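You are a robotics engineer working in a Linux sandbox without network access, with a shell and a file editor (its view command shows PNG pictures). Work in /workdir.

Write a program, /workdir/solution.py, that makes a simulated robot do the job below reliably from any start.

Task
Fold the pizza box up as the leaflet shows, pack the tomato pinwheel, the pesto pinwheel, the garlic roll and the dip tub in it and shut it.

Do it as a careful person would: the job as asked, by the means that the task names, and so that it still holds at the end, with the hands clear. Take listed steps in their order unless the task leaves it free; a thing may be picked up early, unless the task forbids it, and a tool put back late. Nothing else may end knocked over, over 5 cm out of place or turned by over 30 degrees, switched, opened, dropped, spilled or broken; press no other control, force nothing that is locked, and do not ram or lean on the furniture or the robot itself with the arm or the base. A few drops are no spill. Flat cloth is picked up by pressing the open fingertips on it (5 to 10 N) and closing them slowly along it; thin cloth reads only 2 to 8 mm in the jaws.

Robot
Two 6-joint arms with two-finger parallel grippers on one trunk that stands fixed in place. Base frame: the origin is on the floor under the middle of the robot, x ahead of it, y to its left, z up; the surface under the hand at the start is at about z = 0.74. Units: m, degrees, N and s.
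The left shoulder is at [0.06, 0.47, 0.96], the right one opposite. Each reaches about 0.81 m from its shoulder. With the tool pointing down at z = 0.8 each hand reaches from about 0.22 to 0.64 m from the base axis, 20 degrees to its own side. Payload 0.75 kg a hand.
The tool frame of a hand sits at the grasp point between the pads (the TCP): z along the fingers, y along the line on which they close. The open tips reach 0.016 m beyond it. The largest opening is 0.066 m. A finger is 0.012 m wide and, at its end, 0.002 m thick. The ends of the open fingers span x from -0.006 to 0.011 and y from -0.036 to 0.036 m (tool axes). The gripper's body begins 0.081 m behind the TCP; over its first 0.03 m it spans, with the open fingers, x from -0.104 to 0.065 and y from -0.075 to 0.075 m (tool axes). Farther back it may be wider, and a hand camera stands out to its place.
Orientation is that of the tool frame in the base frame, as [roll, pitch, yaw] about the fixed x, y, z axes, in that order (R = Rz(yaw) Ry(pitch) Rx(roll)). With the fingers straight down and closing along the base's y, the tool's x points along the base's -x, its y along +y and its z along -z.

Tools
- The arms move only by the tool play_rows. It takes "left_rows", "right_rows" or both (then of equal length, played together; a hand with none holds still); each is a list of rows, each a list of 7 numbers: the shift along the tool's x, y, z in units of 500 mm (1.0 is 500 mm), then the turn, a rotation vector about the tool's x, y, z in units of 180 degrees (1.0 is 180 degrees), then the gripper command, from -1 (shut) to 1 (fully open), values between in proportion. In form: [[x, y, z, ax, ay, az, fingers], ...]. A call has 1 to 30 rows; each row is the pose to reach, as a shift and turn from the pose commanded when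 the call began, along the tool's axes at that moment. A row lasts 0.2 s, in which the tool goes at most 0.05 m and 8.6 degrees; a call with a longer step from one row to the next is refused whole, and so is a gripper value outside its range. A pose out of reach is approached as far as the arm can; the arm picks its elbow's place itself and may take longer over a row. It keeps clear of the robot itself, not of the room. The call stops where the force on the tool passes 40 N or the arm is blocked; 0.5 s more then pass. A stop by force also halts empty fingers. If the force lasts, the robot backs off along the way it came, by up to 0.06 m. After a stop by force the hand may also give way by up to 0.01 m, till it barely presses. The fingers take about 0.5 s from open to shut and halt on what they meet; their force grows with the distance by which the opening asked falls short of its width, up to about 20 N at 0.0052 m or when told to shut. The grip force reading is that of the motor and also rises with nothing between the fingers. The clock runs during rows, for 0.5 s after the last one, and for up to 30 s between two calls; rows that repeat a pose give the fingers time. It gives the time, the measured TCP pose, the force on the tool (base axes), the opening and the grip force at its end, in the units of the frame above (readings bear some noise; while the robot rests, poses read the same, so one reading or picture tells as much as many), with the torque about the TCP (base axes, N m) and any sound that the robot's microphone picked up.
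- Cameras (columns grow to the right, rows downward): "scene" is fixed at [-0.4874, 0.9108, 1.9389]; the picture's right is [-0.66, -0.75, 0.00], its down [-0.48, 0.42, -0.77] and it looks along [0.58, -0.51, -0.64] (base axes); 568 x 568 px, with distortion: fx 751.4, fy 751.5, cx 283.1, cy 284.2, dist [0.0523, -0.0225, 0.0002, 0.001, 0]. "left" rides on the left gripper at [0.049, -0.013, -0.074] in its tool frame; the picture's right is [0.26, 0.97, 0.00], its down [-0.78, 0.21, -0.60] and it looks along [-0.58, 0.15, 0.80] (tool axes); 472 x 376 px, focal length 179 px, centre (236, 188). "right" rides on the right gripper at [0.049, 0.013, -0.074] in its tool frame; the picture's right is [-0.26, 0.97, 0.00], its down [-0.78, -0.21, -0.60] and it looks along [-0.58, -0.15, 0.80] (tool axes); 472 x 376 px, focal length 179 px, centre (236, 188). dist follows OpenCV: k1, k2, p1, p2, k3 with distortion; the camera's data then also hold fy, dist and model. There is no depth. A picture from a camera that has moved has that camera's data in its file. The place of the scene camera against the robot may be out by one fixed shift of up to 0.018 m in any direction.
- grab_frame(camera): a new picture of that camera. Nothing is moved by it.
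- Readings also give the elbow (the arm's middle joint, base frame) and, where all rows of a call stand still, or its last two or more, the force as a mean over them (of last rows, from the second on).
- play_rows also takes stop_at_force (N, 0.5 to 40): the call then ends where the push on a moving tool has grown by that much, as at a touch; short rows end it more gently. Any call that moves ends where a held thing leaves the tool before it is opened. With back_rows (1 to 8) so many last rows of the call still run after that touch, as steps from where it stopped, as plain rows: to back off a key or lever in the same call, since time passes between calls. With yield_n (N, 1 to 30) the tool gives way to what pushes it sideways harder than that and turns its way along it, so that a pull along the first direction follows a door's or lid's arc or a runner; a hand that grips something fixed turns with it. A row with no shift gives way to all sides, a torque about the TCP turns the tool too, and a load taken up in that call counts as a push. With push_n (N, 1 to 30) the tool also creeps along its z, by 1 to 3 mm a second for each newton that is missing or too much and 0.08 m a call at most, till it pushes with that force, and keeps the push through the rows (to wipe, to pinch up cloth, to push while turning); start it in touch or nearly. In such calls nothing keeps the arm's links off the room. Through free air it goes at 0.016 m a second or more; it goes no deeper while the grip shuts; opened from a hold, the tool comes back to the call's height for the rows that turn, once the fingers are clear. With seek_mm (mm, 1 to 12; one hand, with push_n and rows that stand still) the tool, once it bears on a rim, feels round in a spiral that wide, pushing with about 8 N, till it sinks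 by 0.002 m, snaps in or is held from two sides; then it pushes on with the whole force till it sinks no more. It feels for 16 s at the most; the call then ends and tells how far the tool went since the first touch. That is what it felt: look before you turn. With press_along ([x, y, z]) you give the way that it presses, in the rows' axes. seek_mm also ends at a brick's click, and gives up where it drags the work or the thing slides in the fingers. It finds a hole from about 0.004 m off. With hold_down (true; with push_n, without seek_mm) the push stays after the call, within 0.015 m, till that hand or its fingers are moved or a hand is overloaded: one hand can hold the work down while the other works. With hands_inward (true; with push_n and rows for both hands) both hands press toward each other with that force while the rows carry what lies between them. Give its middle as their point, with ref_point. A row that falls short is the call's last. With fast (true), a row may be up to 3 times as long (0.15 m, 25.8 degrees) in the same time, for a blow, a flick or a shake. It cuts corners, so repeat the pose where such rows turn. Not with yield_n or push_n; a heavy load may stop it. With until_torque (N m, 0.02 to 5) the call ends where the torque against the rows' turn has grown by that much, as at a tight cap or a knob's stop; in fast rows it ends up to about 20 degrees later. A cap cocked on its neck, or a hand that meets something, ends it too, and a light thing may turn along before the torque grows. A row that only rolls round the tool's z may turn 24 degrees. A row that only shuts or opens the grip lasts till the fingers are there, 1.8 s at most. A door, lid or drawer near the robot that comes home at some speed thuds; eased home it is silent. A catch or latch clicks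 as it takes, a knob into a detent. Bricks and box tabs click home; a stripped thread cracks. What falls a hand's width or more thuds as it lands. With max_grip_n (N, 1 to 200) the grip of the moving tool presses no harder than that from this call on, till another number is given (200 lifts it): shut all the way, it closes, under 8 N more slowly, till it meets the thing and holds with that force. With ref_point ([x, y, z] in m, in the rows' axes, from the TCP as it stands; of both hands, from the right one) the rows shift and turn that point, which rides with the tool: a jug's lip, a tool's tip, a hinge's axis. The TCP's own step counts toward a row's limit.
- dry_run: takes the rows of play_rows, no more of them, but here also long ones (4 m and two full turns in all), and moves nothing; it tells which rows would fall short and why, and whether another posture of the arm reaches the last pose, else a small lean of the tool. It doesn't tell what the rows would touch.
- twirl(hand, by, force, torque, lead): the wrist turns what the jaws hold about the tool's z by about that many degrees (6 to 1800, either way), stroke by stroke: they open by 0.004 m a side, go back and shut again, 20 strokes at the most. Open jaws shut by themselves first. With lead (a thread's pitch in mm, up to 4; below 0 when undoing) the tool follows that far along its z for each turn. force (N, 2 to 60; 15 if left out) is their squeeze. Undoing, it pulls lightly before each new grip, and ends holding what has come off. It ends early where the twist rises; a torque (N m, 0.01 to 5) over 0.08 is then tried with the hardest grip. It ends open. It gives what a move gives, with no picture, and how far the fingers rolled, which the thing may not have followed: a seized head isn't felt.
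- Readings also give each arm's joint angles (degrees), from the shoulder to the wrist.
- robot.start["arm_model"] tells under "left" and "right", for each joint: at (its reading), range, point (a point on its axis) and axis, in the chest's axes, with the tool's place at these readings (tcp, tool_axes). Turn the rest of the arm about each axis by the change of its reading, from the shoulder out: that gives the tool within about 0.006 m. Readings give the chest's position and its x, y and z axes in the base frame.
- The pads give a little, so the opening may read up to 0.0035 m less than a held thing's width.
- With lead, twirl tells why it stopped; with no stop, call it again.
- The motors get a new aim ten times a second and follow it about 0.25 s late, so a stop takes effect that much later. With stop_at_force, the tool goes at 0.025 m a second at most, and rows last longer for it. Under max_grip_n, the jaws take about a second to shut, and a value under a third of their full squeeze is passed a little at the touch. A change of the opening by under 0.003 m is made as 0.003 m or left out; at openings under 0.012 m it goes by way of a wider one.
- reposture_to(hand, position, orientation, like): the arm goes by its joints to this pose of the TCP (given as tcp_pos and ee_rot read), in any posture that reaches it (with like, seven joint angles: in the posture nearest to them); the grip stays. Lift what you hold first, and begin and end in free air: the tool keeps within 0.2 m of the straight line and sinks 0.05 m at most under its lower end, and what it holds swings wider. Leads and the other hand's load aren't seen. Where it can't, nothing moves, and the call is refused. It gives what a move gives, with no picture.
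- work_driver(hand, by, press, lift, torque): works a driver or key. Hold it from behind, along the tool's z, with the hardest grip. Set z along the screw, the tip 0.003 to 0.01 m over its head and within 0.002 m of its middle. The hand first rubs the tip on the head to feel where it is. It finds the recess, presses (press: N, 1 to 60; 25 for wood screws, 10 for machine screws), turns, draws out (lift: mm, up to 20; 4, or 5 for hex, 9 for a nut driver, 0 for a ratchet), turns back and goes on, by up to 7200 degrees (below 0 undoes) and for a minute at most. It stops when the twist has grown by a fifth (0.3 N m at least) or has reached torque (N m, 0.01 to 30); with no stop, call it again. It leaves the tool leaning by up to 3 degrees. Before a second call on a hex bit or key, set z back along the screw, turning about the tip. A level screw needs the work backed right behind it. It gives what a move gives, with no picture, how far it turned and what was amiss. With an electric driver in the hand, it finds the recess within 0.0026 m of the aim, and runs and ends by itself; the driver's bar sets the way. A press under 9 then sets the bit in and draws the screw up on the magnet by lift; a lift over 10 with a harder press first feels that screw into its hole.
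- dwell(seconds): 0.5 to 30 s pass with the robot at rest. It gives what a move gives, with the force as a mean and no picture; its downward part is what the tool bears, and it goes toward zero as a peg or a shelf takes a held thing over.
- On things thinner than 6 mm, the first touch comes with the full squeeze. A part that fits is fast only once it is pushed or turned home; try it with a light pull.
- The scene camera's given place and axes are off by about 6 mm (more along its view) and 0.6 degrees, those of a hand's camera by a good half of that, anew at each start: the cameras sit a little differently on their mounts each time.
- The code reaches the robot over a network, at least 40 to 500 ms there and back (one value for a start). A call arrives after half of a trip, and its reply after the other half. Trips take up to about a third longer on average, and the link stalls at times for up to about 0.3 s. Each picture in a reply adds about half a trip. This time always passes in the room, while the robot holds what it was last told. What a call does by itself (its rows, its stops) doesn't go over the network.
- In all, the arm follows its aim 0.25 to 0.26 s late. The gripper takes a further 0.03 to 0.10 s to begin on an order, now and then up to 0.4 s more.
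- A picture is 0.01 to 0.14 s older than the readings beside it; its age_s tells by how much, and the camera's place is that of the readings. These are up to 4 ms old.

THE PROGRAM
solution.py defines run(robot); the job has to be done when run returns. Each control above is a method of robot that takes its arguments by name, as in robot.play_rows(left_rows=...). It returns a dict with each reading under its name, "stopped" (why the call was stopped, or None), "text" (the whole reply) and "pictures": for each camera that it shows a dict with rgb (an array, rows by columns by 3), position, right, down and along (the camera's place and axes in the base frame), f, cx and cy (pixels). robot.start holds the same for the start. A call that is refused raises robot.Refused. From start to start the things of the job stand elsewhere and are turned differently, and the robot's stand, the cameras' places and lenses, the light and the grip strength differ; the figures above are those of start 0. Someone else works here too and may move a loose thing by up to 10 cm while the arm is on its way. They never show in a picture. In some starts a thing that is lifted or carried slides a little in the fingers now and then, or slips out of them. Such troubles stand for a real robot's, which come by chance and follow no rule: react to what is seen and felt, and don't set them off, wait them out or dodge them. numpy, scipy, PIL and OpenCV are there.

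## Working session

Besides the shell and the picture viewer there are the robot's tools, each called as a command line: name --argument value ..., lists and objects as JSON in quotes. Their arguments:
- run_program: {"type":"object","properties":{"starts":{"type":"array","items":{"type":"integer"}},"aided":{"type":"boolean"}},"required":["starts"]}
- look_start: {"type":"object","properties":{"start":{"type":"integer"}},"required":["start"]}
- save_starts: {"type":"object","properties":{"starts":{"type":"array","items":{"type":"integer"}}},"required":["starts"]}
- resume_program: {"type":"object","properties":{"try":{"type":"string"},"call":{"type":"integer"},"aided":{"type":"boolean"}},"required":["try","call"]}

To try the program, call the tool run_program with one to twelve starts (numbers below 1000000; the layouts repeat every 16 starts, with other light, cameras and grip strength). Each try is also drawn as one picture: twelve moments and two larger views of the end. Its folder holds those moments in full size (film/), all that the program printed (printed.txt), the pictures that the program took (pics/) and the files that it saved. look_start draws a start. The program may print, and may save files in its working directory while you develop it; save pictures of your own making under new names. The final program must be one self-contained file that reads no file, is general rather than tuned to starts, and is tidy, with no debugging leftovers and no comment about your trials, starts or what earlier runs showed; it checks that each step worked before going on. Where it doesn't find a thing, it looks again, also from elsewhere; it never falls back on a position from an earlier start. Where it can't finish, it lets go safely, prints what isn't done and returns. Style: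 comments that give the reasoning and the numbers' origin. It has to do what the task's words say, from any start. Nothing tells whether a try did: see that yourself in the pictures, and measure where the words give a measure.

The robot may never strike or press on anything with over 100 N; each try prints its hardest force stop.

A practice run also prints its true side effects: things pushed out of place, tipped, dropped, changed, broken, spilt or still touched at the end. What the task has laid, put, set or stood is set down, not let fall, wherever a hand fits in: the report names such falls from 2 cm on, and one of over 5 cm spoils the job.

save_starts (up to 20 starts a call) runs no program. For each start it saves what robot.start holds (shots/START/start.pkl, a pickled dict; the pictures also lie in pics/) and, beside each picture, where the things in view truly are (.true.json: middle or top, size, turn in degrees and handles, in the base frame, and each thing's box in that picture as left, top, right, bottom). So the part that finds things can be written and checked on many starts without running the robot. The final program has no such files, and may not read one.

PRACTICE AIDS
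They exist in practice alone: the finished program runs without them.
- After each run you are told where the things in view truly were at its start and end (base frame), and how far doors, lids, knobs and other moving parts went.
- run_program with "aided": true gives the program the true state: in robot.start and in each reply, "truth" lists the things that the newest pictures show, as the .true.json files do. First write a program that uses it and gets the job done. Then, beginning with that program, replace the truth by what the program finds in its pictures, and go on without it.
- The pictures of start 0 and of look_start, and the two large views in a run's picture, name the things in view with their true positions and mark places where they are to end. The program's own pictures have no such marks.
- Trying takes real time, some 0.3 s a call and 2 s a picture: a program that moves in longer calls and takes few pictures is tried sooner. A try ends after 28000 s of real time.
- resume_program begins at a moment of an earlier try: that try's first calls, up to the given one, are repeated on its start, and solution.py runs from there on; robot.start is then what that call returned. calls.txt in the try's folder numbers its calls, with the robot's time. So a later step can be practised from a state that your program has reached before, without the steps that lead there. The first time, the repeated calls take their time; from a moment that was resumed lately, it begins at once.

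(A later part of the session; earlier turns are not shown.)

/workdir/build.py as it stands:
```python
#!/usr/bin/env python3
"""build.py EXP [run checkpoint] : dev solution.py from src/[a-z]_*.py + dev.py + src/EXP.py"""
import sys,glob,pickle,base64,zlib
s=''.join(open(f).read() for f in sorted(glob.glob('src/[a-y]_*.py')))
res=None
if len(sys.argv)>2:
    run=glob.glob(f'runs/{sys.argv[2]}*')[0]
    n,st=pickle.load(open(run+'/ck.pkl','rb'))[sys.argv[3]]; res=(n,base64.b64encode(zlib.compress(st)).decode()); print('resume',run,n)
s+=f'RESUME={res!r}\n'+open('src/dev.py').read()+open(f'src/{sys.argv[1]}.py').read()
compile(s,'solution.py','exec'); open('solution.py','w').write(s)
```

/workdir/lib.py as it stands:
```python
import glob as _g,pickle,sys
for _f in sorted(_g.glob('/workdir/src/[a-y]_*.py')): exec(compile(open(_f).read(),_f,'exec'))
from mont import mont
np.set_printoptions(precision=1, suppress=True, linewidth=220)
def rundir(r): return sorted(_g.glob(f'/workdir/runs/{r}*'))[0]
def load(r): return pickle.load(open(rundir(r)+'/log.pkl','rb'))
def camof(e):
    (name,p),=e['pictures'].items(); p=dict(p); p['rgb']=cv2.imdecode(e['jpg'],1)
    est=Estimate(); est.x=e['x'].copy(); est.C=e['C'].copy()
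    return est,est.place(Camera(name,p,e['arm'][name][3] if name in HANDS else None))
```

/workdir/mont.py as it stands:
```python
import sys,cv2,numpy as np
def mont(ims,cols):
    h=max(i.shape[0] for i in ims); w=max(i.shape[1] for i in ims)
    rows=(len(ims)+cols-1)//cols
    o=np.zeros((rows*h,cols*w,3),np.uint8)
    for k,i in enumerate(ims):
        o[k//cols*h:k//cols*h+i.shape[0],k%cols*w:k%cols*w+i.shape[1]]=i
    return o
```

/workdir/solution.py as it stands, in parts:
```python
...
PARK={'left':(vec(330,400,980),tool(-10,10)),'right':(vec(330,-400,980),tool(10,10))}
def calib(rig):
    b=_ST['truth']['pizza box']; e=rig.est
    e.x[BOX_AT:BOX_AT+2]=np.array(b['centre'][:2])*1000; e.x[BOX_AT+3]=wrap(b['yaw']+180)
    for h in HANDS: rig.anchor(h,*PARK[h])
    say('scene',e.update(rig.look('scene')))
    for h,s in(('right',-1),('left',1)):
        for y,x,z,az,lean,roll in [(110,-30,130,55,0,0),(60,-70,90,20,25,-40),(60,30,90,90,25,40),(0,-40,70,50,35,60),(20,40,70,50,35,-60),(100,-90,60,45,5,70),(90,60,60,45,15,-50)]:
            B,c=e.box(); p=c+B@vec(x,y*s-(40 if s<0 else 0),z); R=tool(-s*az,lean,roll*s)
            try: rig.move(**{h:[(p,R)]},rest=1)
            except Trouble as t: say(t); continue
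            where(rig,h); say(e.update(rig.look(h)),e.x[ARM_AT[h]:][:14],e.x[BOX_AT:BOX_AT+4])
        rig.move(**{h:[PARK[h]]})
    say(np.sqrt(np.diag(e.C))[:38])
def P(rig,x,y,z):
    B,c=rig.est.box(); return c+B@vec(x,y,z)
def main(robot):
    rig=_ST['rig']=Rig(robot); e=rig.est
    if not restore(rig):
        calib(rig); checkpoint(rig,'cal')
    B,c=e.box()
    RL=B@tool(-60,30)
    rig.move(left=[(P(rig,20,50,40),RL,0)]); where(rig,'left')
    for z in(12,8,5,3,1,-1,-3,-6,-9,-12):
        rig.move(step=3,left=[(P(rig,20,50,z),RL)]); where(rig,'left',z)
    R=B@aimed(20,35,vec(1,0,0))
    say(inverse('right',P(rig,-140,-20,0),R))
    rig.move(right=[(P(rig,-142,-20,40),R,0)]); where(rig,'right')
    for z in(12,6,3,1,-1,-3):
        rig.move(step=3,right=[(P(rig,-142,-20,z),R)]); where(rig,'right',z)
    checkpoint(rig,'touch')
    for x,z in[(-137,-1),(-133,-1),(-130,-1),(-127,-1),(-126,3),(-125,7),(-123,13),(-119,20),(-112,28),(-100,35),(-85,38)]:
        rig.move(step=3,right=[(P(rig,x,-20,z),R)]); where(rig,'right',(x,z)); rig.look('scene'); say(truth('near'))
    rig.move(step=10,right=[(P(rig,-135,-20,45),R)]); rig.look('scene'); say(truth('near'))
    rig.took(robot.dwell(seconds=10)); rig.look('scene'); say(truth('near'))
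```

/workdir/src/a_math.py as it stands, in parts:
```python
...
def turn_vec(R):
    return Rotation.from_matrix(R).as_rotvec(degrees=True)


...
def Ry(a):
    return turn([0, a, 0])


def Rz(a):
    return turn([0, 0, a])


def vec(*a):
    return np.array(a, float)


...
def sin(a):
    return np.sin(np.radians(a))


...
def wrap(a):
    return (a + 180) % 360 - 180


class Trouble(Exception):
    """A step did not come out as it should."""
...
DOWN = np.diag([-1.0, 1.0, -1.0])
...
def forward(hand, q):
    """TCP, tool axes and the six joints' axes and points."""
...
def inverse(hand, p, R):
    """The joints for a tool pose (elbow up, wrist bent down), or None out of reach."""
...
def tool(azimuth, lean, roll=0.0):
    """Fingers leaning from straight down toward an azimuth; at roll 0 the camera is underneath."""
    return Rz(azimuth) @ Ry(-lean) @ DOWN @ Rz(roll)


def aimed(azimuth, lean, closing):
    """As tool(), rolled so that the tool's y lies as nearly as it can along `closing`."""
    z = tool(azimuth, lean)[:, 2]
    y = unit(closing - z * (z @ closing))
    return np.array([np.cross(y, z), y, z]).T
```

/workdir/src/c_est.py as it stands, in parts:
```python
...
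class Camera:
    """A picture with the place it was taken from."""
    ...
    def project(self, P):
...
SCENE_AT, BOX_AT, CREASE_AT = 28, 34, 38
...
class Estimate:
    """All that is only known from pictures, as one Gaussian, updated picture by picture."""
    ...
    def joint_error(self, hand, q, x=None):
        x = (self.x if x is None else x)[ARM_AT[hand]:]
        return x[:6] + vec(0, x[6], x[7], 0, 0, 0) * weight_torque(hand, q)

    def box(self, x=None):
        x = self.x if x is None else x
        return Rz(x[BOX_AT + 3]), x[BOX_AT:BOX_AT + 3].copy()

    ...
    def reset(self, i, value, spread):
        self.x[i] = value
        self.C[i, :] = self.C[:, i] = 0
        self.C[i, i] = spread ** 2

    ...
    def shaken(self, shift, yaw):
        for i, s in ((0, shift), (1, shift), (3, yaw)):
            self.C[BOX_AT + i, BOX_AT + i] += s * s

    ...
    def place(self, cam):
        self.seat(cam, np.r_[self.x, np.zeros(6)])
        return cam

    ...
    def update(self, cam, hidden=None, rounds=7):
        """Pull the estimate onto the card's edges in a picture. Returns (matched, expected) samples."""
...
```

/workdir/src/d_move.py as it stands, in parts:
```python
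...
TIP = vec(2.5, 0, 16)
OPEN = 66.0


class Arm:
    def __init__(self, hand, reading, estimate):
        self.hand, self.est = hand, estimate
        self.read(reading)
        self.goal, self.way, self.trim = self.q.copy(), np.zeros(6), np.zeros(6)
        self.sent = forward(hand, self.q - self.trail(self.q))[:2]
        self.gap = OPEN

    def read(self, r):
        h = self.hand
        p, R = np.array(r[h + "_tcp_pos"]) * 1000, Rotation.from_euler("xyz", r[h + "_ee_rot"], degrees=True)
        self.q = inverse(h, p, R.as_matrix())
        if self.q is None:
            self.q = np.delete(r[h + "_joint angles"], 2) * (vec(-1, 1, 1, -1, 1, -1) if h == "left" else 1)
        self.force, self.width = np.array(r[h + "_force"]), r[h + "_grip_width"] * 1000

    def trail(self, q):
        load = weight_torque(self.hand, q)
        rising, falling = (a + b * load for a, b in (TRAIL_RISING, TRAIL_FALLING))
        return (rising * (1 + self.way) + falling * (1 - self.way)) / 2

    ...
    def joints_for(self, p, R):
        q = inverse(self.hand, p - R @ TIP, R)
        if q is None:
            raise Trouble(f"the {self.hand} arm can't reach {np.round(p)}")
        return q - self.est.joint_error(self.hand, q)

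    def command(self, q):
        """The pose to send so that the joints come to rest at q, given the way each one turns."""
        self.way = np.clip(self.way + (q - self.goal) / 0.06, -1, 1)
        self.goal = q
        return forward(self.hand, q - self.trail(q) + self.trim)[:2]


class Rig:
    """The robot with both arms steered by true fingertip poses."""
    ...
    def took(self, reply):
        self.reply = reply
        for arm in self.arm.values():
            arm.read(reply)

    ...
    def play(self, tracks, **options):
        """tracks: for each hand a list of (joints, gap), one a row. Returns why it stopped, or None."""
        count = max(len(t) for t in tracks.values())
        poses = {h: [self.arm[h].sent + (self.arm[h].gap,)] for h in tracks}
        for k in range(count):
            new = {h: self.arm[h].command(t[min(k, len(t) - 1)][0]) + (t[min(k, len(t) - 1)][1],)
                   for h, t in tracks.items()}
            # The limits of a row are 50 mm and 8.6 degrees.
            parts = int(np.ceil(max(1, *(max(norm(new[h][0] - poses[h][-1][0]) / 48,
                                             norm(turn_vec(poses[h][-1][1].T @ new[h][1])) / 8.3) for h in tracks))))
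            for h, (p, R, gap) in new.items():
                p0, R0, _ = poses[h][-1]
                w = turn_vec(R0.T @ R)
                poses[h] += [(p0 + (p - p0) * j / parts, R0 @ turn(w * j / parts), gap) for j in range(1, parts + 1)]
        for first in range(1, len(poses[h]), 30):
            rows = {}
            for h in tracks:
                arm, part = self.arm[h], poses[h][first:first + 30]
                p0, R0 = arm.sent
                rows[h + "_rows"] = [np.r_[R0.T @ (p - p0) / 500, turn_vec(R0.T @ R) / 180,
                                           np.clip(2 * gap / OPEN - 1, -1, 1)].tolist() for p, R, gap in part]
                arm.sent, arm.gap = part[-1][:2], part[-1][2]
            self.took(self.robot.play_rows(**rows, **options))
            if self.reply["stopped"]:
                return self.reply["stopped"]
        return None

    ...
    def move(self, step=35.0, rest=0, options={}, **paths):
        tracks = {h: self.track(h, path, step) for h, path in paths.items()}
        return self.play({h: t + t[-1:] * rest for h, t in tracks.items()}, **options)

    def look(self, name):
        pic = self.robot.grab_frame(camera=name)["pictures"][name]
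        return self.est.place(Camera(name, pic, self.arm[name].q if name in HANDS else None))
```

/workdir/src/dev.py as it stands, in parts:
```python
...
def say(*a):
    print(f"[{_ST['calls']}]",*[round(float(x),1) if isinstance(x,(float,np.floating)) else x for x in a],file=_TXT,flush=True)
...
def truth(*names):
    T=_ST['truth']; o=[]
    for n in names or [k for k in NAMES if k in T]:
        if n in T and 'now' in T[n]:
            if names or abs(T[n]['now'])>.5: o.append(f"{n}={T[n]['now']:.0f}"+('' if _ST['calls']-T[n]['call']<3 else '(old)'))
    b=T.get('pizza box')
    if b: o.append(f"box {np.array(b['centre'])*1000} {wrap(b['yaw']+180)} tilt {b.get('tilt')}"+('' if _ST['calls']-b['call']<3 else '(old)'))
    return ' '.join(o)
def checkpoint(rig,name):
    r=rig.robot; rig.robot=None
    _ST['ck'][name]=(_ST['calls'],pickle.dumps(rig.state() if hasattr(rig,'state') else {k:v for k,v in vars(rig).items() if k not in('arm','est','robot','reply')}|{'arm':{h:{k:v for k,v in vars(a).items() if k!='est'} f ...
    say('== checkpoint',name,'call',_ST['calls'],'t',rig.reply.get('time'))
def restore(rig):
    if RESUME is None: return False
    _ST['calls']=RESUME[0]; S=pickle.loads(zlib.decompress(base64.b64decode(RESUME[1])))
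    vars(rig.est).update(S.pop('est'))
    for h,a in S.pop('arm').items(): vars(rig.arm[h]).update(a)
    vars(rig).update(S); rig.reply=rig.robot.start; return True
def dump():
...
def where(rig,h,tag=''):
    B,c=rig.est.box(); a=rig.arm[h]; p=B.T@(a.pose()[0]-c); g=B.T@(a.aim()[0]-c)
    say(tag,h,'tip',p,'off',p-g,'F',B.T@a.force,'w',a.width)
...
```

View /workdir/v/m.png

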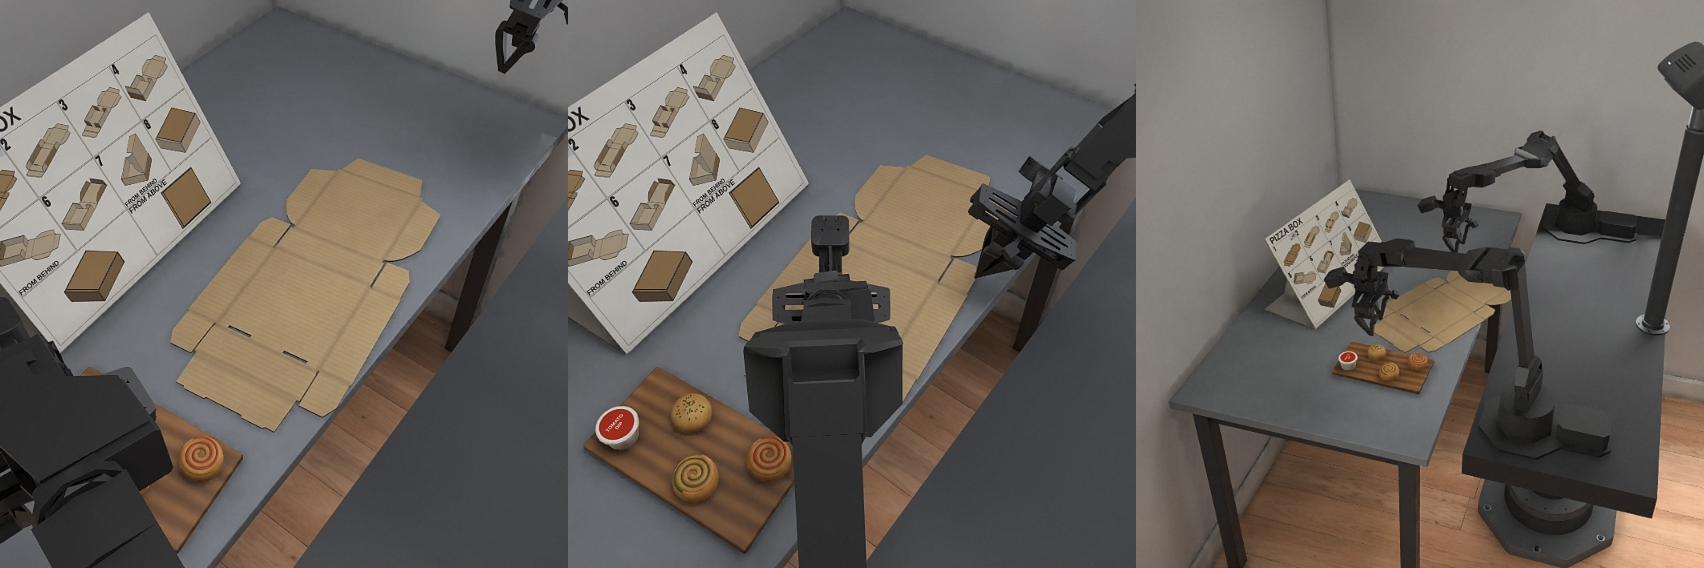

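```bash
cd /workdir; python3 - <<'E'
s=open('src/d_move.py').read()
s=s.replace('''OPEN = 66.0
''','''OPEN = 66.0
# The joints' servo stiffness (N m a degree) and the range that they may be sent to.
STIFFNESS = vec(2.5, 4.6, 4.0, 1.4, 0.65, 0.2)
LOWEST, HIGHEST = vec(-170, -100, 14, -170, 4, -170), vec(170, 69, 170, 170, 120, 170)
''')
s=s.replace('''        self.gap = OPEN

''','''        self.gap, self.push = OPEN, np.zeros(3)

''')
s=s.replace('''        if q is None:
            raise Trouble(f"the {self.hand} arm can't reach {np.round(p)}")
        return q - self.est.joint_error(self.hand, q)
''','''        if q is None or (q < LOWEST).any() or (q > HIGHEST).any():
            raise Trouble(f"the {self.hand} arm can't reach {np.round(p)} {q}")
        return q - self.est.joint_error(self.hand, q)

    def lever(self, q):
        """Joint torques (N m) for each newton at the fingertips."""
        p, R, axes, at = forward(self.hand, q)
        return np.cross(axes, p + R @ TIP - at) / 1000
''')
s=s.replace("q - self.trail(q) + self.trim)[:2]","q - self.trail(q) + self.trim + self.lever(q) @ self.push / STIFFNESS)[:2]")
s=s.replace('''            if self.reply["stopped"]:
                return self.reply["stopped"]
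''','''            short = [k + ": " + str(v) for k, v in self.reply.items() if "out of reach" in k]
            if self.reply["stopped"] or short:
                raise Trouble(self.reply["stopped"] or short[0])
''')
s=s.replace('''    def look(self''','''    def travel(self, rest=0, **paths):
        """Through free air, straight in the joints, which keeps the wrist from flipping."""
        tracks = {}
        for h, path in paths.items():
            arm = self.arm[h]
            q0, gap, rows = arm.goal, arm.gap, []
            for point in path:
                q, gap = arm.joints_for(*point[:2]), point[2] if len(point) > 2 else gap
                n = int(np.ceil(max(abs(q - q0) / vec(3.5, 3.5, 4, 6, 6, 7)) + 1e-6))
                rows += [(q0 + (q - q0) * k / n, gap) for k in range(1, n + 1)]
                q0 = q
            tracks[h] = rows + rows[-1:] * rest
        self.play(tracks)

    def look(self''')
open('src/d_move.py','w').write(s)
s=open('src/x1.py').read()
a=s.index('def main'); open('src/xc.py','w').write(s[:a].replace("rig.move(**{h:[(p,R)]},rest=1)","rig.travel(**{h:[(p,R)]},rest=1)").replace("rig.move(**{h:[PARK[h]]})","rig.travel(**{h:[PARK[h]]})"))
b=open('build.py').read().replace("open('src/dev.py').read()+","open('src/dev.py').read()+open('src/xc.py').read()+")
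open('build.py','w').write(b)
d=open('src/dev.py').read().replace("    vars(rig).update(S); rig.reply","    vars(rig).update(S); rig.reply")
open('src/dev.py','w').write(d)
E
cat > src/x1.py <<'E'
def main(robot):
    rig=_ST['rig']=Rig(robot); e=rig.est
    if not restore(rig):
        calib(rig); checkpoint(rig,'cal')
    B,c=e.box()
    RL=B@tool(-60,15)
    R=B@aimed(20,35,vec(-1,0,0))
    rig.travel(left=[(P(rig,10,50,40),RL,0)],right=[(P(rig,-145,-20,60),R,0)]); where(rig,'left')
    rig.move(step=4,left=[(P(rig,10,50,3),RL)]); where(rig,'left')
    for f in(3,6,9):
        rig.arm['left'].push=vec(0,0,-f); rig.move(left=[(P(rig,10,50,3),RL)]); where(rig,'left',f)
    for z in(12,6,3,1,-1):
        rig.move(step=3,right=[(P(rig,-142,-20,z),R)]); where(rig,'right',z)
    checkpoint(rig,'touch')
    for x,z in[(-137,0),(-133,0),(-130,0),(-127,0),(-126,3),(-125,7),(-123,13),(-119,20),(-112,28),(-100,35),(-85,38)]:
        rig.move(step=3,right=[(P(rig,x,-20,z),R)]); where(rig,'right',(x,z)); rig.look('scene'); say(truth('near'))
    rig.move(step=10,right=[(P(rig,-135,-20,45),R)]); rig.look('scene'); say(truth('near'))
    rig.took(robot.dwell(seconds=10)); rig.look('scene'); say(truth('near'))
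E
./build.py x1 005 cal
```

```text
resume runs/005_start13 33
```

resume_program --try "runs/005_start13" --call 33 --aided true

```text
start 13: the program ran to its end; ended at 70 s after 1 calls; force stops 0; side effects: none; picture: runs/006_start13/film.png
truly, at the start (base frame, m): pizza box middle [0.416, -0.017, 0.741], turned -172.0 degrees; tomato pinwheel middle [0.354, 0.251, 0.764], turned -53.0 degrees; pizza box inside top [0.416, -0.019, 0.743], turned -172.0 degrees; pesto pinwheel middle [0.406, 0.321, 0.764], turned 77.0 degrees; garlic roll middle [0.473, 0.264, 0.767], turned -83.0 degrees; dip tub middle [0.523, 0.335, 0.767], turned -83.0 degrees; serving board middle [0.437, 0.293, 0.746], turned -83.0 degrees; pizza box right side middle [0.31, -0.032, 0.741], turned to 0.0 degrees (shut 90.0, open 0.0); pizza box right front ear middle [0.294, 0.079, 0.741], turned to -0.0 degrees (shut 90.0, open 0.0); pizza box right back ear middle [0.327, -0.142, 0.741], turned to 0.0 degrees (shut 90.0, open 0.0); pizza box front wall middle [0.399, 0.094, 0.741], turned to -0.0 degrees (shut 90.0, open 0.0); pizza box back wall middle [0.432, -0.127, 0.741], turned to -0.0 degrees (shut 90.0, open 0.0); pizza box wall top middle [0.395, 0.122, 0.741], turned to -0.0 degrees (shut 90.0, open 0.0); pizza box inner wall middle [0.391, 0.149, 0.741], turned to 0.0 degrees (shut 90.0, open 0.0); pizza box right lid wing middle [0.353, -0.25, 0.741], turned to 0.0 degrees (shut 90.0, open 0.0); pizza box left side middle [0.521, -0.001, 0.741], turned to 0.0 degrees (shut 90.0, open 0.0)
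truly, at the end (base frame, m): pizza box middle [0.416, -0.017, 0.741], turned -172.0 degrees; tomato pinwheel middle [0.354, 0.251, 0.764], turned -53.0 degrees; pizza box inside top [0.416, -0.019, 0.743], turned -172.0 degrees; pesto pinwheel middle [0.406, 0.321, 0.764], turned 77.0 degrees; garlic roll middle [0.473, 0.264, 0.767], turned -83.0 degrees; dip tub middle [0.523, 0.335, 0.767], turned -83.0 degrees; pizza box right side middle [0.31, -0.032, 0.741], turned to 0.0 degrees (shut 90.0, open 0.0); pizza box front wall middle [0.399, 0.094, 0.741], turned to -0.0 degrees (shut 90.0, open 0.0); pizza box wall top middle [0.395, 0.122, 0.741], turned to -0.0 degrees (shut 90.0, open 0.0); pizza box left front ear middle [0.505, 0.11, 0.741], turned to -0.0 degrees (shut 90.0, open 0.0); pizza box inner wall middle [0.391, 0.149, 0.741], turned to 0.0 degrees (shut 90.0, open 0.0); pizza box right back ear middle [0.327, -0.142, 0.741], turned to 0.0 degrees (shut 90.0, open 0.0); pizza box left side middle [0.521, -0.001, 0.741], turned to 0.0 degrees (shut 90.0, open 0.0); pizza box right front ear middle [0.294, 0.079, 0.741], turned to -0.0 degrees (shut 90.0, open 0.0); pizza box back wall middle [0.432, -0.127, 0.741], turned to -0.0 degrees (shut 90.0, open 0.0); pizza box right lid wing middle [0.353, -0.25, 0.741], turned to 0.0 degrees (shut 90.0, open 0.0)
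truly, parts that move: pizza box right side turns from 90 (shut) to 0 (open) degrees: 0 at the start, 0 to 0 on the way, 0 at the end; pizza box right front ear turns from 90 (shut) to 0 (open) degrees: -0 at the start, -0 to -0 on the way, -0 at the end; pizza box right back ear turns from 90 (shut) to 0 (open) degrees: 0 at the start, 0 to 0 on the way, 0 at the end; pizza box front wall turns from 90 (shut) to 0 (open) degrees: -0 at the start, -0 to -0 on the way, -0 at the end; pizza box back wall turns from 90 (shut) to 0 (open) degrees: -0 at the start, -0 to -0 on the way, -0 at the end; pizza box wall top turns from 90 (shut) to 0 (open) degrees: -0 at the start, -0 to -0 on the way, -0 at the end; pizza box inner wall turns from 90 (shut) to 0 (open) degrees: 0 at the start, 0 to 0 on the way, 0 at the end; pizza box right lid wing turns from 90 (shut) to 0 (open) degrees: 0 at the start, 0 to 0 on the way, 0 at the end
CRASH  self.play(tracks)
    ~~~~~~~~~^^^^^^^^
  File "solution.py", line 526, in play
    raise Trouble(self.reply["stopped"] or short[0])
<run_path>.Trouble: right hand out of reach, approached as far as the arm can: row 17 (row 17: the arm would meet the robot's body; short by 0.004 m and 1.0 degrees)
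```

```bash
cd /workdir; cat $(ls -d runs/* | tail -1)/log.txt
```

```text
[34] Traceback (most recent call last):
  File "solution.py", line 620, in run
    try: main(Spy(robot))
         ~~~~^^^^^^^^^^^^
  File "solution.py", line 646, in main
    rig.travel(left=[(P(rig,10,50,40),RL,0)],right=[(P(rig,-145,-20,60),R,0)]); where(rig,'left')
    ~~~~~~~~~~^^^^^^^^^^^^^^^^^^^^^^^^^^^^^^^^^^^^^^^^^^^^^^^^^^^^^^^^^^^^^^^^
  File "solution.py", line 562, in travel
    self.play(tracks)
    ~~~~~~~~~^^^^^^^^
  File "solution.py", line 526, in play
    raise Trouble(self.reply["stopped"] or short[0])
<run_path>.Trouble: right hand out of reach, approached as far as the arm can: row 17 (row 17: the arm would meet the robot's body; short by 0.004 m and 1.0 degrees)
```

```bash
cd /workdir; cat > t9.py <<'E'
from lib import *
import json
ims=[]
for i in range(16):
    s=pickle.load(open(f'shots/{i}/start.pkl','rb')); d={}
    for c in ['scene','left','right']:
        for t in json.load(open(f'shots/{i}/pics/000_{c}.true.json'))['things']: d[t['name']]=t
    b=d['pizza box']; e=Estimate(); e.reset(BOX_AT,b['centre'][0]*1000,.5); e.reset(BOX_AT+1,b['centre'][1]*1000,.5); e.reset(BOX_AT+3,wrap(b['yaw']+180),.3)
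    cam=Camera('scene',s['pictures']['scene']); print(i,e.update(cam),e.x[SCENE_AT:SCENE_AT+6]); e.place(cam)
    Y,X=np.meshgrid(np.arange(500,-500,-2.2),np.arange(880,150,-2.2))
    u=cam.project(np.stack([X,Y,0*X+740],-1)).astype(np.float32); im=cv2.remap(cam.rgb[...,::-1],u[...,0],u[...,1],1); im=np.clip((im/255)**.8*280,0,255).astype(np.uint8)
    for x in range(200,900,100): cv2.line(im,(0,int((880-x)/2.2)),(455,int((880-x)/2.2)),(0,255,255) if x==700 else (0,200,0))
    for y in range(-400,500,200): cv2.line(im,(int((500-y)/2.2),0),(int((500-y)/2.2),400),(0,200,0))
    cv2.putText(im,str(i),(5,20),0,.7,(0,0,255),2); ims.append(im)
cv2.imwrite('v/m.png',mont(ims,4))
E
python3 t9.py
```

```text
0 (290, 386) [ 6.3  0.4  1.5  0.1 -0.  -0.1]
1 (320, 365) [ 8.4 -3.4  2.3  0.3  0.1  0.6]
2 (380, 462) [-4.2  6.9  3.9  0.2  0.  -0.2]
3 (191, 315) [ -2.  -10.1   4.4  -0.5   0.    0.1]
4 (347, 414) [10.  15.6  5.3 -0.6 -0.1 -0.2]
5 (277, 372) [ 6.8 -1.3 -6.5  0.1  0.2 -0.2]
6 (433, 486) [-2.8 17.   3.9  0.3 -0.3  0.5]
7 (225, 408) [ 0.6 -0.4 -3.7 -0.4  0.3  0. ]
8 (257, 415) [ -8.1 -12.   -5.6  -0.1  -0.7   0. ]
9 (217, 244) [ 2.9 -0.8  2.2  0.1 -0.1  0.1]
10 (348, 463) [13.1 -8.1  5.1 -0.4 -0.6  0.3]
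11 (272, 322) [ 3.4  2.4  2.1 -0.3 -0.1 -0.7]
12 (453, 487) [ 4.8 -1.4 -0.2 -0.9 -0.3  0.1]
13 (448, 468) [  6.4 -10.7  -0.7   0.1  -0.7  -0.9]
14 (316, 440) [11.5  3.9 -2.2  0.   0.8  0.5]
15 (424, 475) [ 5.6 -2.7  0.6 -0.2 -0.2  0.1]
```

View /workdir/v/m.png

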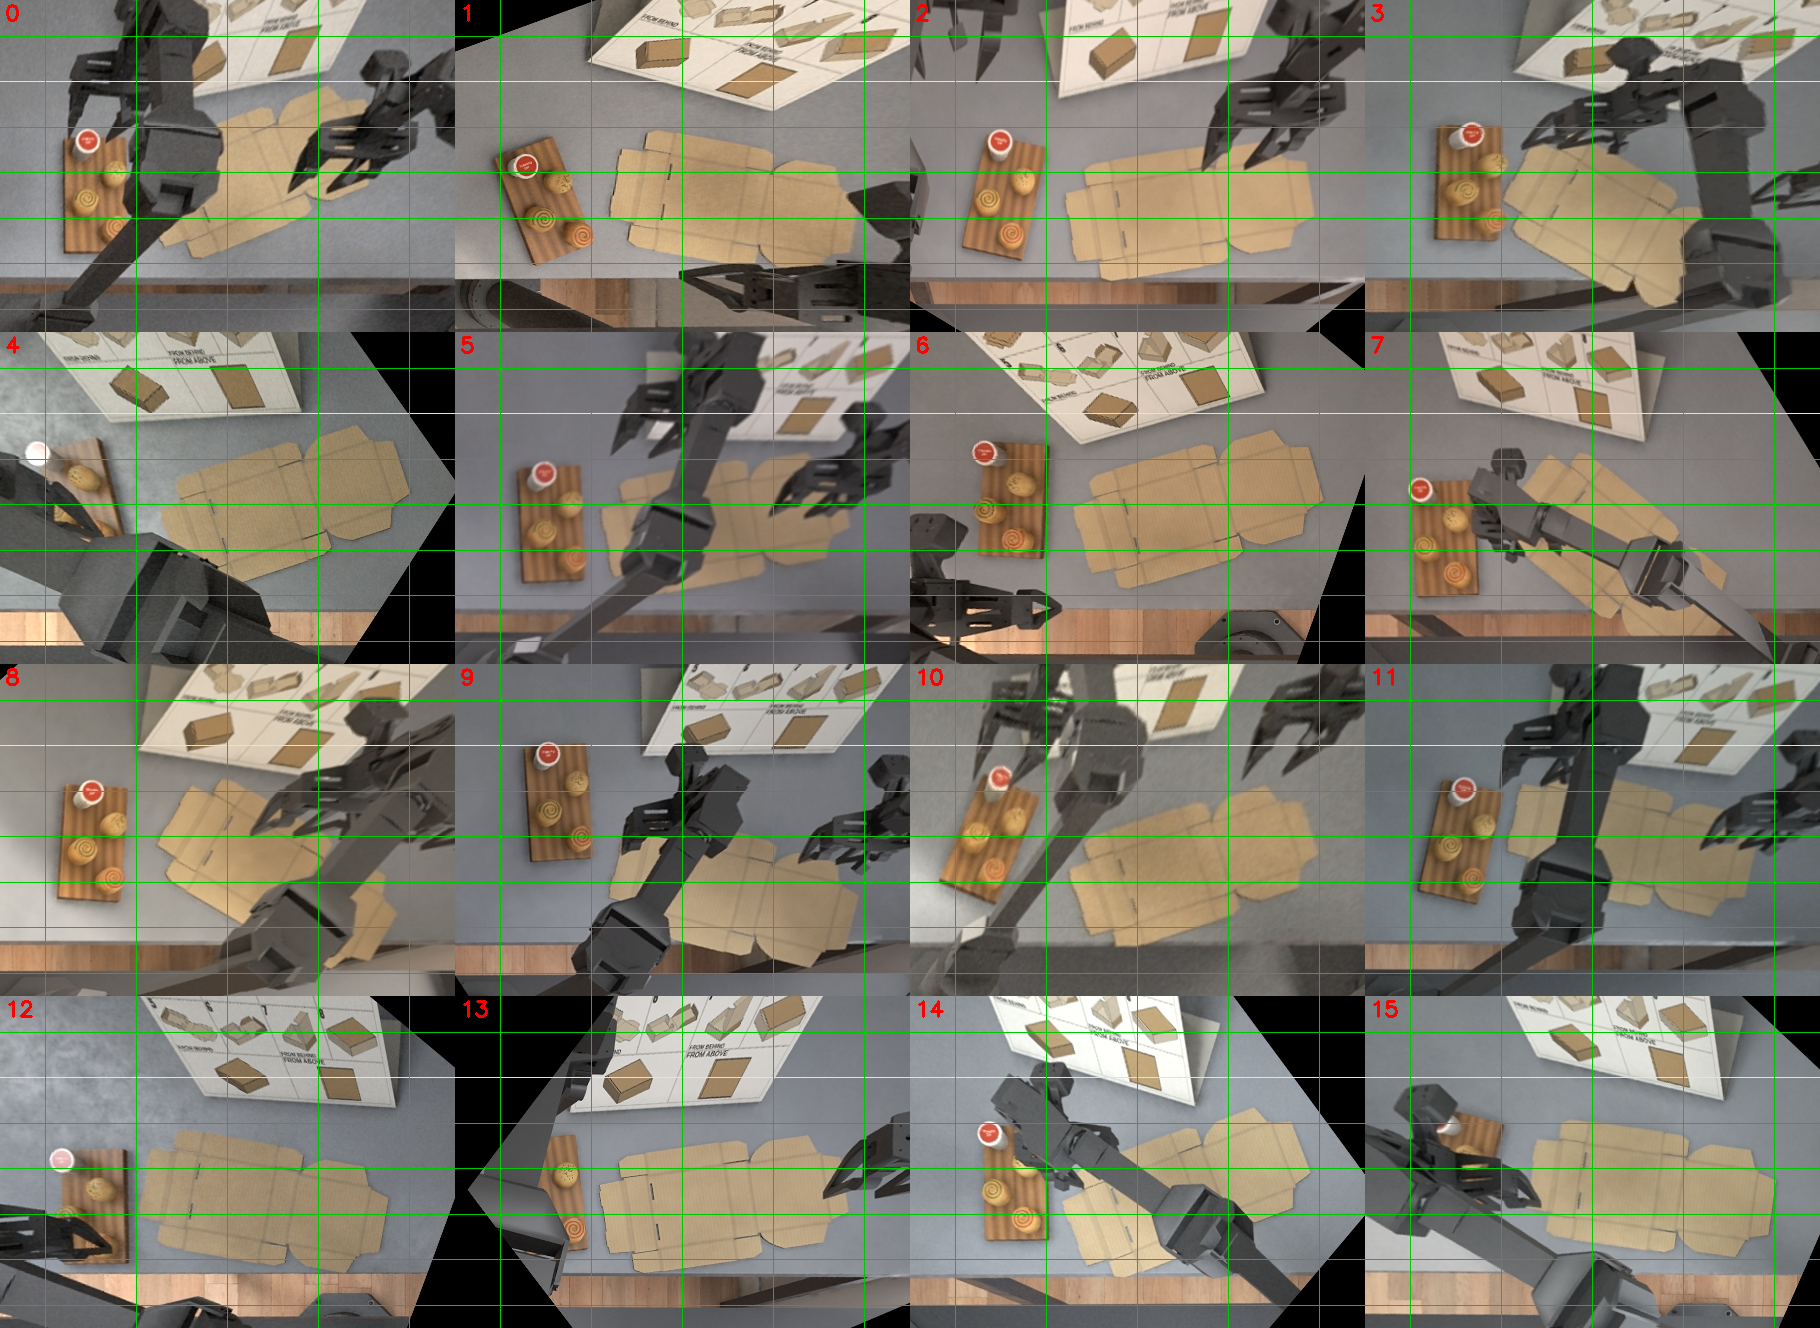

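```bash
cd /workdir; cat > src/x1.py <<'E'
def dry(rig,h,p,R):
    arm=rig.arm[h]; p0,R0=arm.sent; p=p-R@TIP
    r=rig.robot.r.dry_run(**{h+'_rows':[np.r_[R0.T@(p-p0)/500,turn_vec(R0.T@R)/180,1].tolist()]})
    return r['text']
def main(robot):
    rig=_ST['rig']=Rig(robot); e=rig.est
    if not restore(rig):
        calib(rig); checkpoint(rig,'cal')
    B,c=e.box()
    RL=B@tool(-60,15)
    R=B@aimed(45,25,vec(-1,0,0))
    rig.travel(left=[(P(rig,10,50,40),RL,0)],right=[(P(rig,-100,-20,100),R,0),(P(rig,-140,-20,30),R,0)]); where(rig,'left')
    rig.move(step=4,left=[(P(rig,10,50,3),RL)]); where(rig,'left')
    for f in(3,6,9):
        rig.arm['left'].push=vec(0,0,-f); rig.move(left=[(P(rig,10,50,3),RL)]); where(rig,'left',f)
    for z in(12,6,3,1,0):
        rig.move(step=3,right=[(P(rig,-140,-20,z),R)]); where(rig,'right',z)
    checkpoint(rig,'touch')
    for x,z in[(-136,1),(-133,1),(-130,1),(-127,1),(-126,4),(-125,8),(-123,13),(-119,20),(-112,28),(-100,35),(-85,38)]:
        rig.move(step=3,right=[(P(rig,x,-20,z),R)]); where(rig,'right',(x,z)); rig.look('scene'); say(truth('near'))
    rig.move(step=10,right=[(P(rig,-135,-20,45),R)]); rig.look('scene'); say(truth('near'))
    rig.took(robot.dwell(seconds=10)); rig.look('scene'); say(truth('near'))
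    for R,z in((DOWN,745),(DOWN,790),(DOWN,840),(DOWN@Rz(90),745),(DOWN@Rz(-90),745),(tool(0,20),745),(tool(0,40),745)):
        say(dry(rig,'right',vec(100,-100,z),R)[:400])
E
./build.py x1 005 cal
```

```text
resume runs/005_start13 33
```

resume_program --try "runs/005_start13" --call 33 --aided true

```text
start 13: the program ran to its end; ended at 113 s after 43 calls; force stops 0; side effects: pizza box is still touched; picture: runs/007_start13/film.png
truly, at the start (base frame, m): pizza box middle [0.416, -0.017, 0.741], turned -172.0 degrees; tomato pinwheel middle [0.354, 0.251, 0.764], turned -53.0 degrees; pizza box inside top [0.416, -0.019, 0.743], turned -172.0 degrees; pesto pinwheel middle [0.406, 0.321, 0.764], turned 77.0 degrees; garlic roll middle [0.473, 0.264, 0.767], turned -83.0 degrees; dip tub middle [0.523, 0.335, 0.767], turned -83.0 degrees; serving board middle [0.437, 0.293, 0.746], turned -83.0 degrees; pizza box right side middle [0.31, -0.032, 0.741], turned to 0.0 degrees (shut 90.0, open 0.0); pizza box right front ear middle [0.294, 0.079, 0.741], turned to -0.0 degrees (shut 90.0, open 0.0); pizza box right back ear middle [0.327, -0.142, 0.741], turned to 0.0 degrees (shut 90.0, open 0.0); pizza box front wall middle [0.399, 0.094, 0.741], turned to -0.0 degrees (shut 90.0, open 0.0); pizza box back wall middle [0.432, -0.127, 0.741], turned to -0.0 degrees (shut 90.0, open 0.0); pizza box wall top middle [0.395, 0.122, 0.741], turned to -0.0 degrees (shut 90.0, open 0.0); pizza box inner wall middle [0.391, 0.149, 0.741], turned to 0.0 degrees (shut 90.0, open 0.0); pizza box right lid wing middle [0.353, -0.25, 0.741], turned to 0.0 degrees (shut 90.0, open 0.0); pizza box left side middle [0.521, -0.001, 0.741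], turned to 0.0 degrees (shut 90.0, open 0.0)
truly, at the end (base frame, m): pizza box middle [0.417, -0.017, 0.741], turned -171.0 degrees; tomato pinwheel middle [0.354, 0.251, 0.764], turned -53.0 degrees; pizza box inside top [0.417, -0.019, 0.743], turned -171.0 degrees; pesto pinwheel middle [0.406, 0.321, 0.764], turned 77.0 degrees; garlic roll middle [0.473, 0.264, 0.767], turned -83.0 degrees; dip tub middle [0.523, 0.335, 0.767], turned -83.0 degrees; pizza box front wall middle [0.4, 0.093, 0.741], turned to 0.0 degrees (shut 90.0, open 0.0); pizza box right side middle [0.311, -0.033, 0.741], turned to 0.0 degrees (shut 90.0, open 0.0); pizza box wall top middle [0.396, 0.121, 0.742], turned to -0.0 degrees (shut 90.0, open 0.0); pizza box right back ear middle [0.328, -0.143, 0.742], turned to 0.0 degrees (shut 90.0, open 0.0); pizza box left side middle [0.522, -0.001, 0.741], turned to 0.0 degrees (shut 90.0, open 0.0); pizza box inner wall middle [0.391, 0.149, 0.742], turned to -0.0 degrees (shut 90.0, open 0.0); pizza box left front ear middle [0.505, 0.11, 0.741], turned to 0.0 degrees (shut 90.0, open 0.0); pizza box right front ear middle [0.295, 0.078, 0.741], turned to 0.0 degrees (shut 90.0, open 0.0); pizza box back wall middle [0.434, -0.128, 0.741], turned to 0.0 degrees (shut 90.0, open 0.0); pizza box left back ear middle [0.539, -0.111, 0.742], turned to 0.0 degrees (shut 90.0, open 0.0)
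truly, parts that move: pizza box right side turns from 90 (shut) to 0 (open) degrees: 0 at the start, 0 to 0 on the way, 0 at the end; pizza box right front ear turns from 90 (shut) to 0 (open) degrees: -0 at the start, -0 to -0 on the way, 0 at the end; pizza box right back ear turns from 90 (shut) to 0 (open) degrees: 0 at the start, 0 to 0 on the way, 0 at the end; pizza box front wall turns from 90 (shut) to 0 (open) degrees: -0 at the start, -0 to -0 on the way, 0 at the end; pizza box back wall turns from 90 (shut) to 0 (open) degrees: -0 at the start, -0 to -0 on the way, 0 at the end; pizza box wall top turns from 90 (shut) to 0 (open) degrees: -0 at the start, -0 to -0 on the way, -0 at the end; pizza box inner wall turns from 90 (shut) to 0 (open) degrees: 0 at the start, 0 to 0 on the way, -0 at the end; pizza box right lid wing turns from 90 (shut) to 0 (open) degrees: 0 at the start, 0 to 0 on the way, 0 at the end
```

```bash
cd /workdir; cat $(ls -d runs/* | tail -1)/log.txt
```

```text
[34]  left tip [11.1 50.9 37.9] off [ 1.1  0.9 -2.1] F [-4.5  7.2  1.2] w 0.0
[35]  left tip [ 8.6 50.9  4. ] off [-1.4  0.9  1. ] F [-2.7  5.3  6.5] w 0.0
[36] 3 left tip [ 8.6 50.8  3.9] off [-1.4  0.8  0.9] F [-0.8  1.9  8.8] w 0.0
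[37] 6 left tip [ 8.7 50.8  3.8] off [-1.3  0.8  0.8] F [-2.7  6.6 11.8] w 0.0
[38] 9 left tip [ 8.8 50.8  3.8] off [-1.2  0.8  0.8] F [ 2.5 -2.9 13.1] w 0.0
[39] 12 right tip [-141.2  -19.1   11.4] off [-1.2  0.9 -0.6] F [-1.1 -1.2  2.1] w 0.0
[40] 6 right tip [-141.7  -19.7    5.3] off [-1.7  0.3 -0.7] F [-2.4 -4.7  3. ] w 0.0
[41] 3 right tip [-141.3  -19.1    3.1] off [-1.3  0.9  0.1] F [-3.5 -5.9  3.8] w 0.0
[42] 1 right tip [-140.6  -18.6    1.7] off [-0.6  1.4  0.7] F [-1.8 -2.8  4.4] w 0.0
[43] 0 right tip [-140.1  -18.2    1.3] off [-0.1  1.8  1.3] F [-2.5 -3.4  5.4] w 0.0
[43] == checkpoint touch call 43 t 82.3
[44] (-136, 1) right tip [-139.8  -18.1    1. ] off [-3.8  1.9  0. ] F [-7.4 -6.   6.6] w 0.0
[45] near=0 box [416. -18. 741.] 8.0 tilt 0
[46] (-133, 1) right tip [-133.6  -19.1    1.2] off [-0.6  0.9  0.2] F [-5.6 -6.9  5. ] w 0.0
[47] near=0 box [416. -18. 741.] 8.0 tilt 0
[48] (-130, 1) right tip [-132.3  -18.8    1.5] off [-2.3  1.2  0.5] F [-5.8 -5.   5.4] w 0.0
[49] near=0 box [416. -18. 741.] 8.0 tilt 0
[50] (-127, 1) right tip [-131.3  -18.8    1.3] off [-4.3  1.2  0.3] F [-9.7 -7.4  7. ] w 0.0
[51] near=0 box [416. -18. 741.] 8.0 tilt 0
[52] (-126, 4) right tip [-130.7  -18.6    1.5] off [-4.7  1.4 -2.5] F [-5.  -0.6 -5.3] w 0.0
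[53] near=0 box [417. -17. 741.] 9.0 tilt 0
[54] (-125, 8) right tip [-124.1  -19.8    7.5] off [ 0.9  0.2 -0.5] F [-0.6 -0.6 -4.5] w 0.0
[55] near=0 box [417. -17. 741.] 9.0 tilt 0
[56] (-123, 13) right tip [-122.8  -19.9   13.3] off [0.2 0.1 0.3] F [-0.4 -0.8 -6.4] w 0.0
[57] near=0 box [417. -17. 741.] 9.0 tilt 0
[58] (-119, 20) right tip [-119.   -18.6   19.2] off [-0.   1.4 -0.8] F [ 0.6 -1.1 -6.1] w 0.0
[59] near=0 box [417. -17. 741.] 9.0 tilt 0
[60] (-112, 28) right tip [-112.1  -19.5   28. ] off [-0.1  0.5  0. ] F [-1.  -0.1 -5.2] w 0.0
[61] near=0 box [417. -17. 741.] 9.0 tilt 0
[62] (-100, 35) right tip [-100.3  -19.9   34.9] off [-0.3  0.1 -0.1] F [-0.7  0.6 -5.7] w 0.0
[63] near=0 box [417. -17. 741.] 9.0 tilt 0
[64] (-85, 38) right tip [-85.5 -19.4  37.5] off [-0.5  0.6 -0.5] F [-6.3 -5.1  1.9] w 0.0
[65] near=0 box [417. -17. 741.] 9.0 tilt 0
[67] near=0 box [417. -17. 741.] 9.0 tilt 0
[69] near=0 box [417. -17. 741.] 9.0 tilt 0
[69] right hand would fall short: row 1 (row 1: the arm would meet the robot's body; short by 0.131 m and 64.0 degrees; no clear posture reaches the last pose from here)
[69] right hand would fall short: row 1 (row 1: the arm would meet the robot's body; short by 0.113 m and 58.0 degrees; no clear posture reaches the last pose from here)
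[69] right hand would fall short: row 1 (row 1: the arm would meet the robot's body; short by 0.095 m and 48.0 degrees; another posture of the arm reaches the last pose)
[69] right hand would fall short: row 1 (row 1: the arm would meet the robot's body; short by 0.115 m and 102.0 degrees; no clear posture reaches the last pose from here)
[69] right hand would fall short: row 1 (row 1: the arm would meet the robot's body; short by 0.116 m and 15.0 degrees; no clear posture reaches the last pose from here)
[69] right hand would fall short: row 1 (row 1: the arm would meet the robot's body; short by 0.14 m and 63.0 degrees; no clear posture reaches the last pose from here)
[69] right hand would fall short: row 1 (row 1: the arm would meet the robot's body; short by 0.155 m and 67.0 degrees; no clear posture reaches the last pose from here)
```

```bash
cd /workdir; cat >> src/xc.py <<'E'
def fing(R,gap,side):
    """offset from the tip-middle to the inner tip edge of one finger"""
    return R@vec(0,side*gap/2,0)
def drag(rig,h,at,az,lean,to,yaw,f=7):
    e=rig.est; B,c=e.box(); R=tool(az,lean); a=rig.arm[h]; p=P(rig,*at,3+5*sin(lean))
    rig.travel(**{h:[(p+[0,0,40],R,66)]}); rig.move(step=5,**{h:[(p,R)]}); a.push=vec(0,0,-f); rig.move(**{h:[(p,R)]}); where(rig,h,'pressed')
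    Q=Rz(yaw-e.x[BOX_AT+3]); c2=vec(*to,c[2]); p2=c2+Q@(p-c)
    rig.move(step=4,**{h:[(p2,Q@R)]}); e.x[BOX_AT:BOX_AT+2]=to; e.x[BOX_AT+3]=yaw; where(rig,h,'dragged')
    a.push=vec(0,0,0); rig.move(step=8,**{h:[(p2+[0,0,50],Q@R)]}); e.shaken(8,4)
    say(e.update(rig.look('scene')),e.update(rig.look(h)),e.x[BOX_AT:BOX_AT+4],truth())
def hold(rig,h,x,y,az,lean,f=9,gap=0):
    B,c=rig.est.box(); R=B@tool(az,lean); p=P(rig,x,y,3+5*sin(lean))
    rig.travel(**{h:[(p+[0,0,40],R,gap)]}); rig.move(step=5,**{h:[(p,R)]}); rig.arm[h].push=vec(0,0,-f); rig.move(**{h:[(p,R)]}); where(rig,h,'hold')
E
cat > src/x1.py <<'E'
def main(robot):
    rig=_ST['rig']=Rig(robot); e=rig.est; restore(rig)
    drag(rig,'right',(0,-60),50,15,(450,-20),0)
    rig.travel(right=[(P(rig,-100,-120,110),tool(40,10))])
    hold(rig,'left',20,60,-60,25,12,66)
    checkpoint(rig,'held')
    B,c=e.box(); a=rig.arm['right']
    for lean,f,y in((15,4,-50),(15,8,-50),(30,4,-50),(30,8,-50),(42,4,-50),(42,8,-50)):
        R=B@Ry(-lean)@aimed(0,0,vec(-1,0,0)); o=fing(R,30,1); T=lambda x,z:(P(rig,x,y,z+2*sin(lean))-o,R,30)
        say('---',lean,f,inverse('right',T(-131,0)[0],R))
        rig.travel(right=[T(-137,25)]); rig.move(step=3,right=[T(-137,0)]); a.push=vec(0,0,-1.5); rig.move(step=2,right=[T(-131.5,0)]); where(rig,'right',o)
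        a.push=vec(f,0,-1.5); rig.move(step=2,right=[T(-131.5,0)]); where(rig,'right')
        a.push=vec(f,0,0)
        for z in(2,4,7,11,16):
            rig.move(step=1,right=[T(-81.5-np.sqrt(2500-z*z),z)]); where(rig,'right',z); say(truth('near'))
        a.push=vec(0,0,0); rig.move(step=5,right=[T(-140,25)]); rig.look('scene'); say(truth('near'))
        if _ST['truth']['near']['now']>3: break
E
./build.py x1 005 cal
```

```text
resume runs/005_start13 33
```

resume_program --try "runs/005_start13" --call 33 --aided true

```text
start 13: the program ran to its end; ended at 182 s after 77 calls; force stops 0; side effects: pizza box is still touched; picture: runs/008_start13/film.png
truly, at the start (base frame, m): pizza box middle [0.416, -0.017, 0.741], turned -172.0 degrees; tomato pinwheel middle [0.354, 0.251, 0.764], turned -53.0 degrees; pizza box inside top [0.416, -0.019, 0.743], turned -172.0 degrees; pesto pinwheel middle [0.406, 0.321, 0.764], turned 77.0 degrees; garlic roll middle [0.473, 0.264, 0.767], turned -83.0 degrees; dip tub middle [0.523, 0.335, 0.767], turned -83.0 degrees; serving board middle [0.437, 0.293, 0.746], turned -83.0 degrees; pizza box right side middle [0.31, -0.032, 0.741], turned to 0.0 degrees (shut 90.0, open 0.0); pizza box right front ear middle [0.294, 0.079, 0.741], turned to -0.0 degrees (shut 90.0, open 0.0); pizza box right back ear middle [0.327, -0.142, 0.741], turned to 0.0 degrees (shut 90.0, open 0.0); pizza box front wall middle [0.399, 0.094, 0.741], turned to -0.0 degrees (shut 90.0, open 0.0); pizza box back wall middle [0.432, -0.127, 0.741], turned to -0.0 degrees (shut 90.0, open 0.0); pizza box wall top middle [0.395, 0.122, 0.741], turned to -0.0 degrees (shut 90.0, open 0.0); pizza box inner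 wall middle [0.391, 0.149, 0.741], turned to 0.0 degrees (shut 90.0, open 0.0); pizza box right lid wing middle [0.353, -0.25, 0.741], turned to 0.0 degrees (shut 90.0, open 0.0); pizza box left side middle [0.521, -0.001, 0.741], turned to 0.0 degrees (shut 90.0, open 0.0)
truly, at the end (base frame, m): pizza box middle [0.438, -0.017, 0.741], turned -173.0 degrees; tomato pinwheel middle [0.354, 0.251, 0.764], turned -53.0 degrees; pizza box inside top [0.438, -0.018, 0.743], turned -173.0 degrees; pesto pinwheel middle [0.406, 0.321, 0.764], turned 77.0 degrees; garlic roll middle [0.473, 0.264, 0.767], turned -83.0 degrees; dip tub middle [0.523, 0.335, 0.767], turned -83.0 degrees; pizza box front wall middle [0.424, 0.094, 0.742], turned to 0.3 degrees (shut 90.0, open 0.0); pizza box right side middle [0.332, -0.03, 0.741], turned to 0.0 degrees (shut 90.0, open 0.0); pizza box wall top middle [0.42, 0.122, 0.742], turned to -0.0 degrees (shut 90.0, open 0.0); pizza box right back ear middle [0.346, -0.14, 0.742], turned to 0.1 degrees (shut 90.0, open 0.0); pizza box left front ear middle [0.53, 0.108, 0.742], turned to 0.3 degrees (shut 90.0, open 0.0); pizza box inner wall middle [0.417, 0.15, 0.742], turned to -0.0 degrees (shut 90.0, open 0.0); pizza box left side middle [0.544, -0.003, 0.742], turned to 0.1 degrees (shut 90.0, open 0.0); pizza box right front ear middle [0.318, 0.082, 0.741], turned to 0.0 degrees (shut 90.0, open 0.0); pizza box back wall middle [0.452, -0.128, 0.741], turned to 0.0 degrees (shut 90.0, open 0.0); pizza box right lid wing middle [0.37, -0.249, 0.742], turned to 0.1 degrees (shut 90.0, open 0.0)
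truly, parts that move: pizza box right side turns from 90 (shut) to 0 (open) degrees: 0 at the start, 0 to 9 on the way, 0 at the end; pizza box right front ear turns from 90 (shut) to 0 (open) degrees: -0 at the start, -0 to -0 on the way, 0 at the end; pizza box right back ear turns from 90 (shut) to 0 (open) degrees: 0 at the start, 0 to 0.1 on the way, 0.1 at the end; pizza box front wall turns from 90 (shut) to 0 (open) degrees: -0 at the start, -0 to 0.4 on the way, 0.3 at the end; pizza box back wall turns from 90 (shut) to 0 (open) degrees: -0 at the start, -0.2 to -0 on the way, 0 at the end; pizza box wall top turns from 90 (shut) to 0 (open) degrees: -0 at the start, -0 to -0 on the way, -0 at the end; pizza box inner wall turns from 90 (shut) to 0 (open) degrees: 0 at the start, 0 to 0 on the way, -0 at the end; pizza box right lid wing turns from 90 (shut) to 0 (open) degrees: 0 at the start, 0 to 0.1 on the way, 0.1 at the end
```

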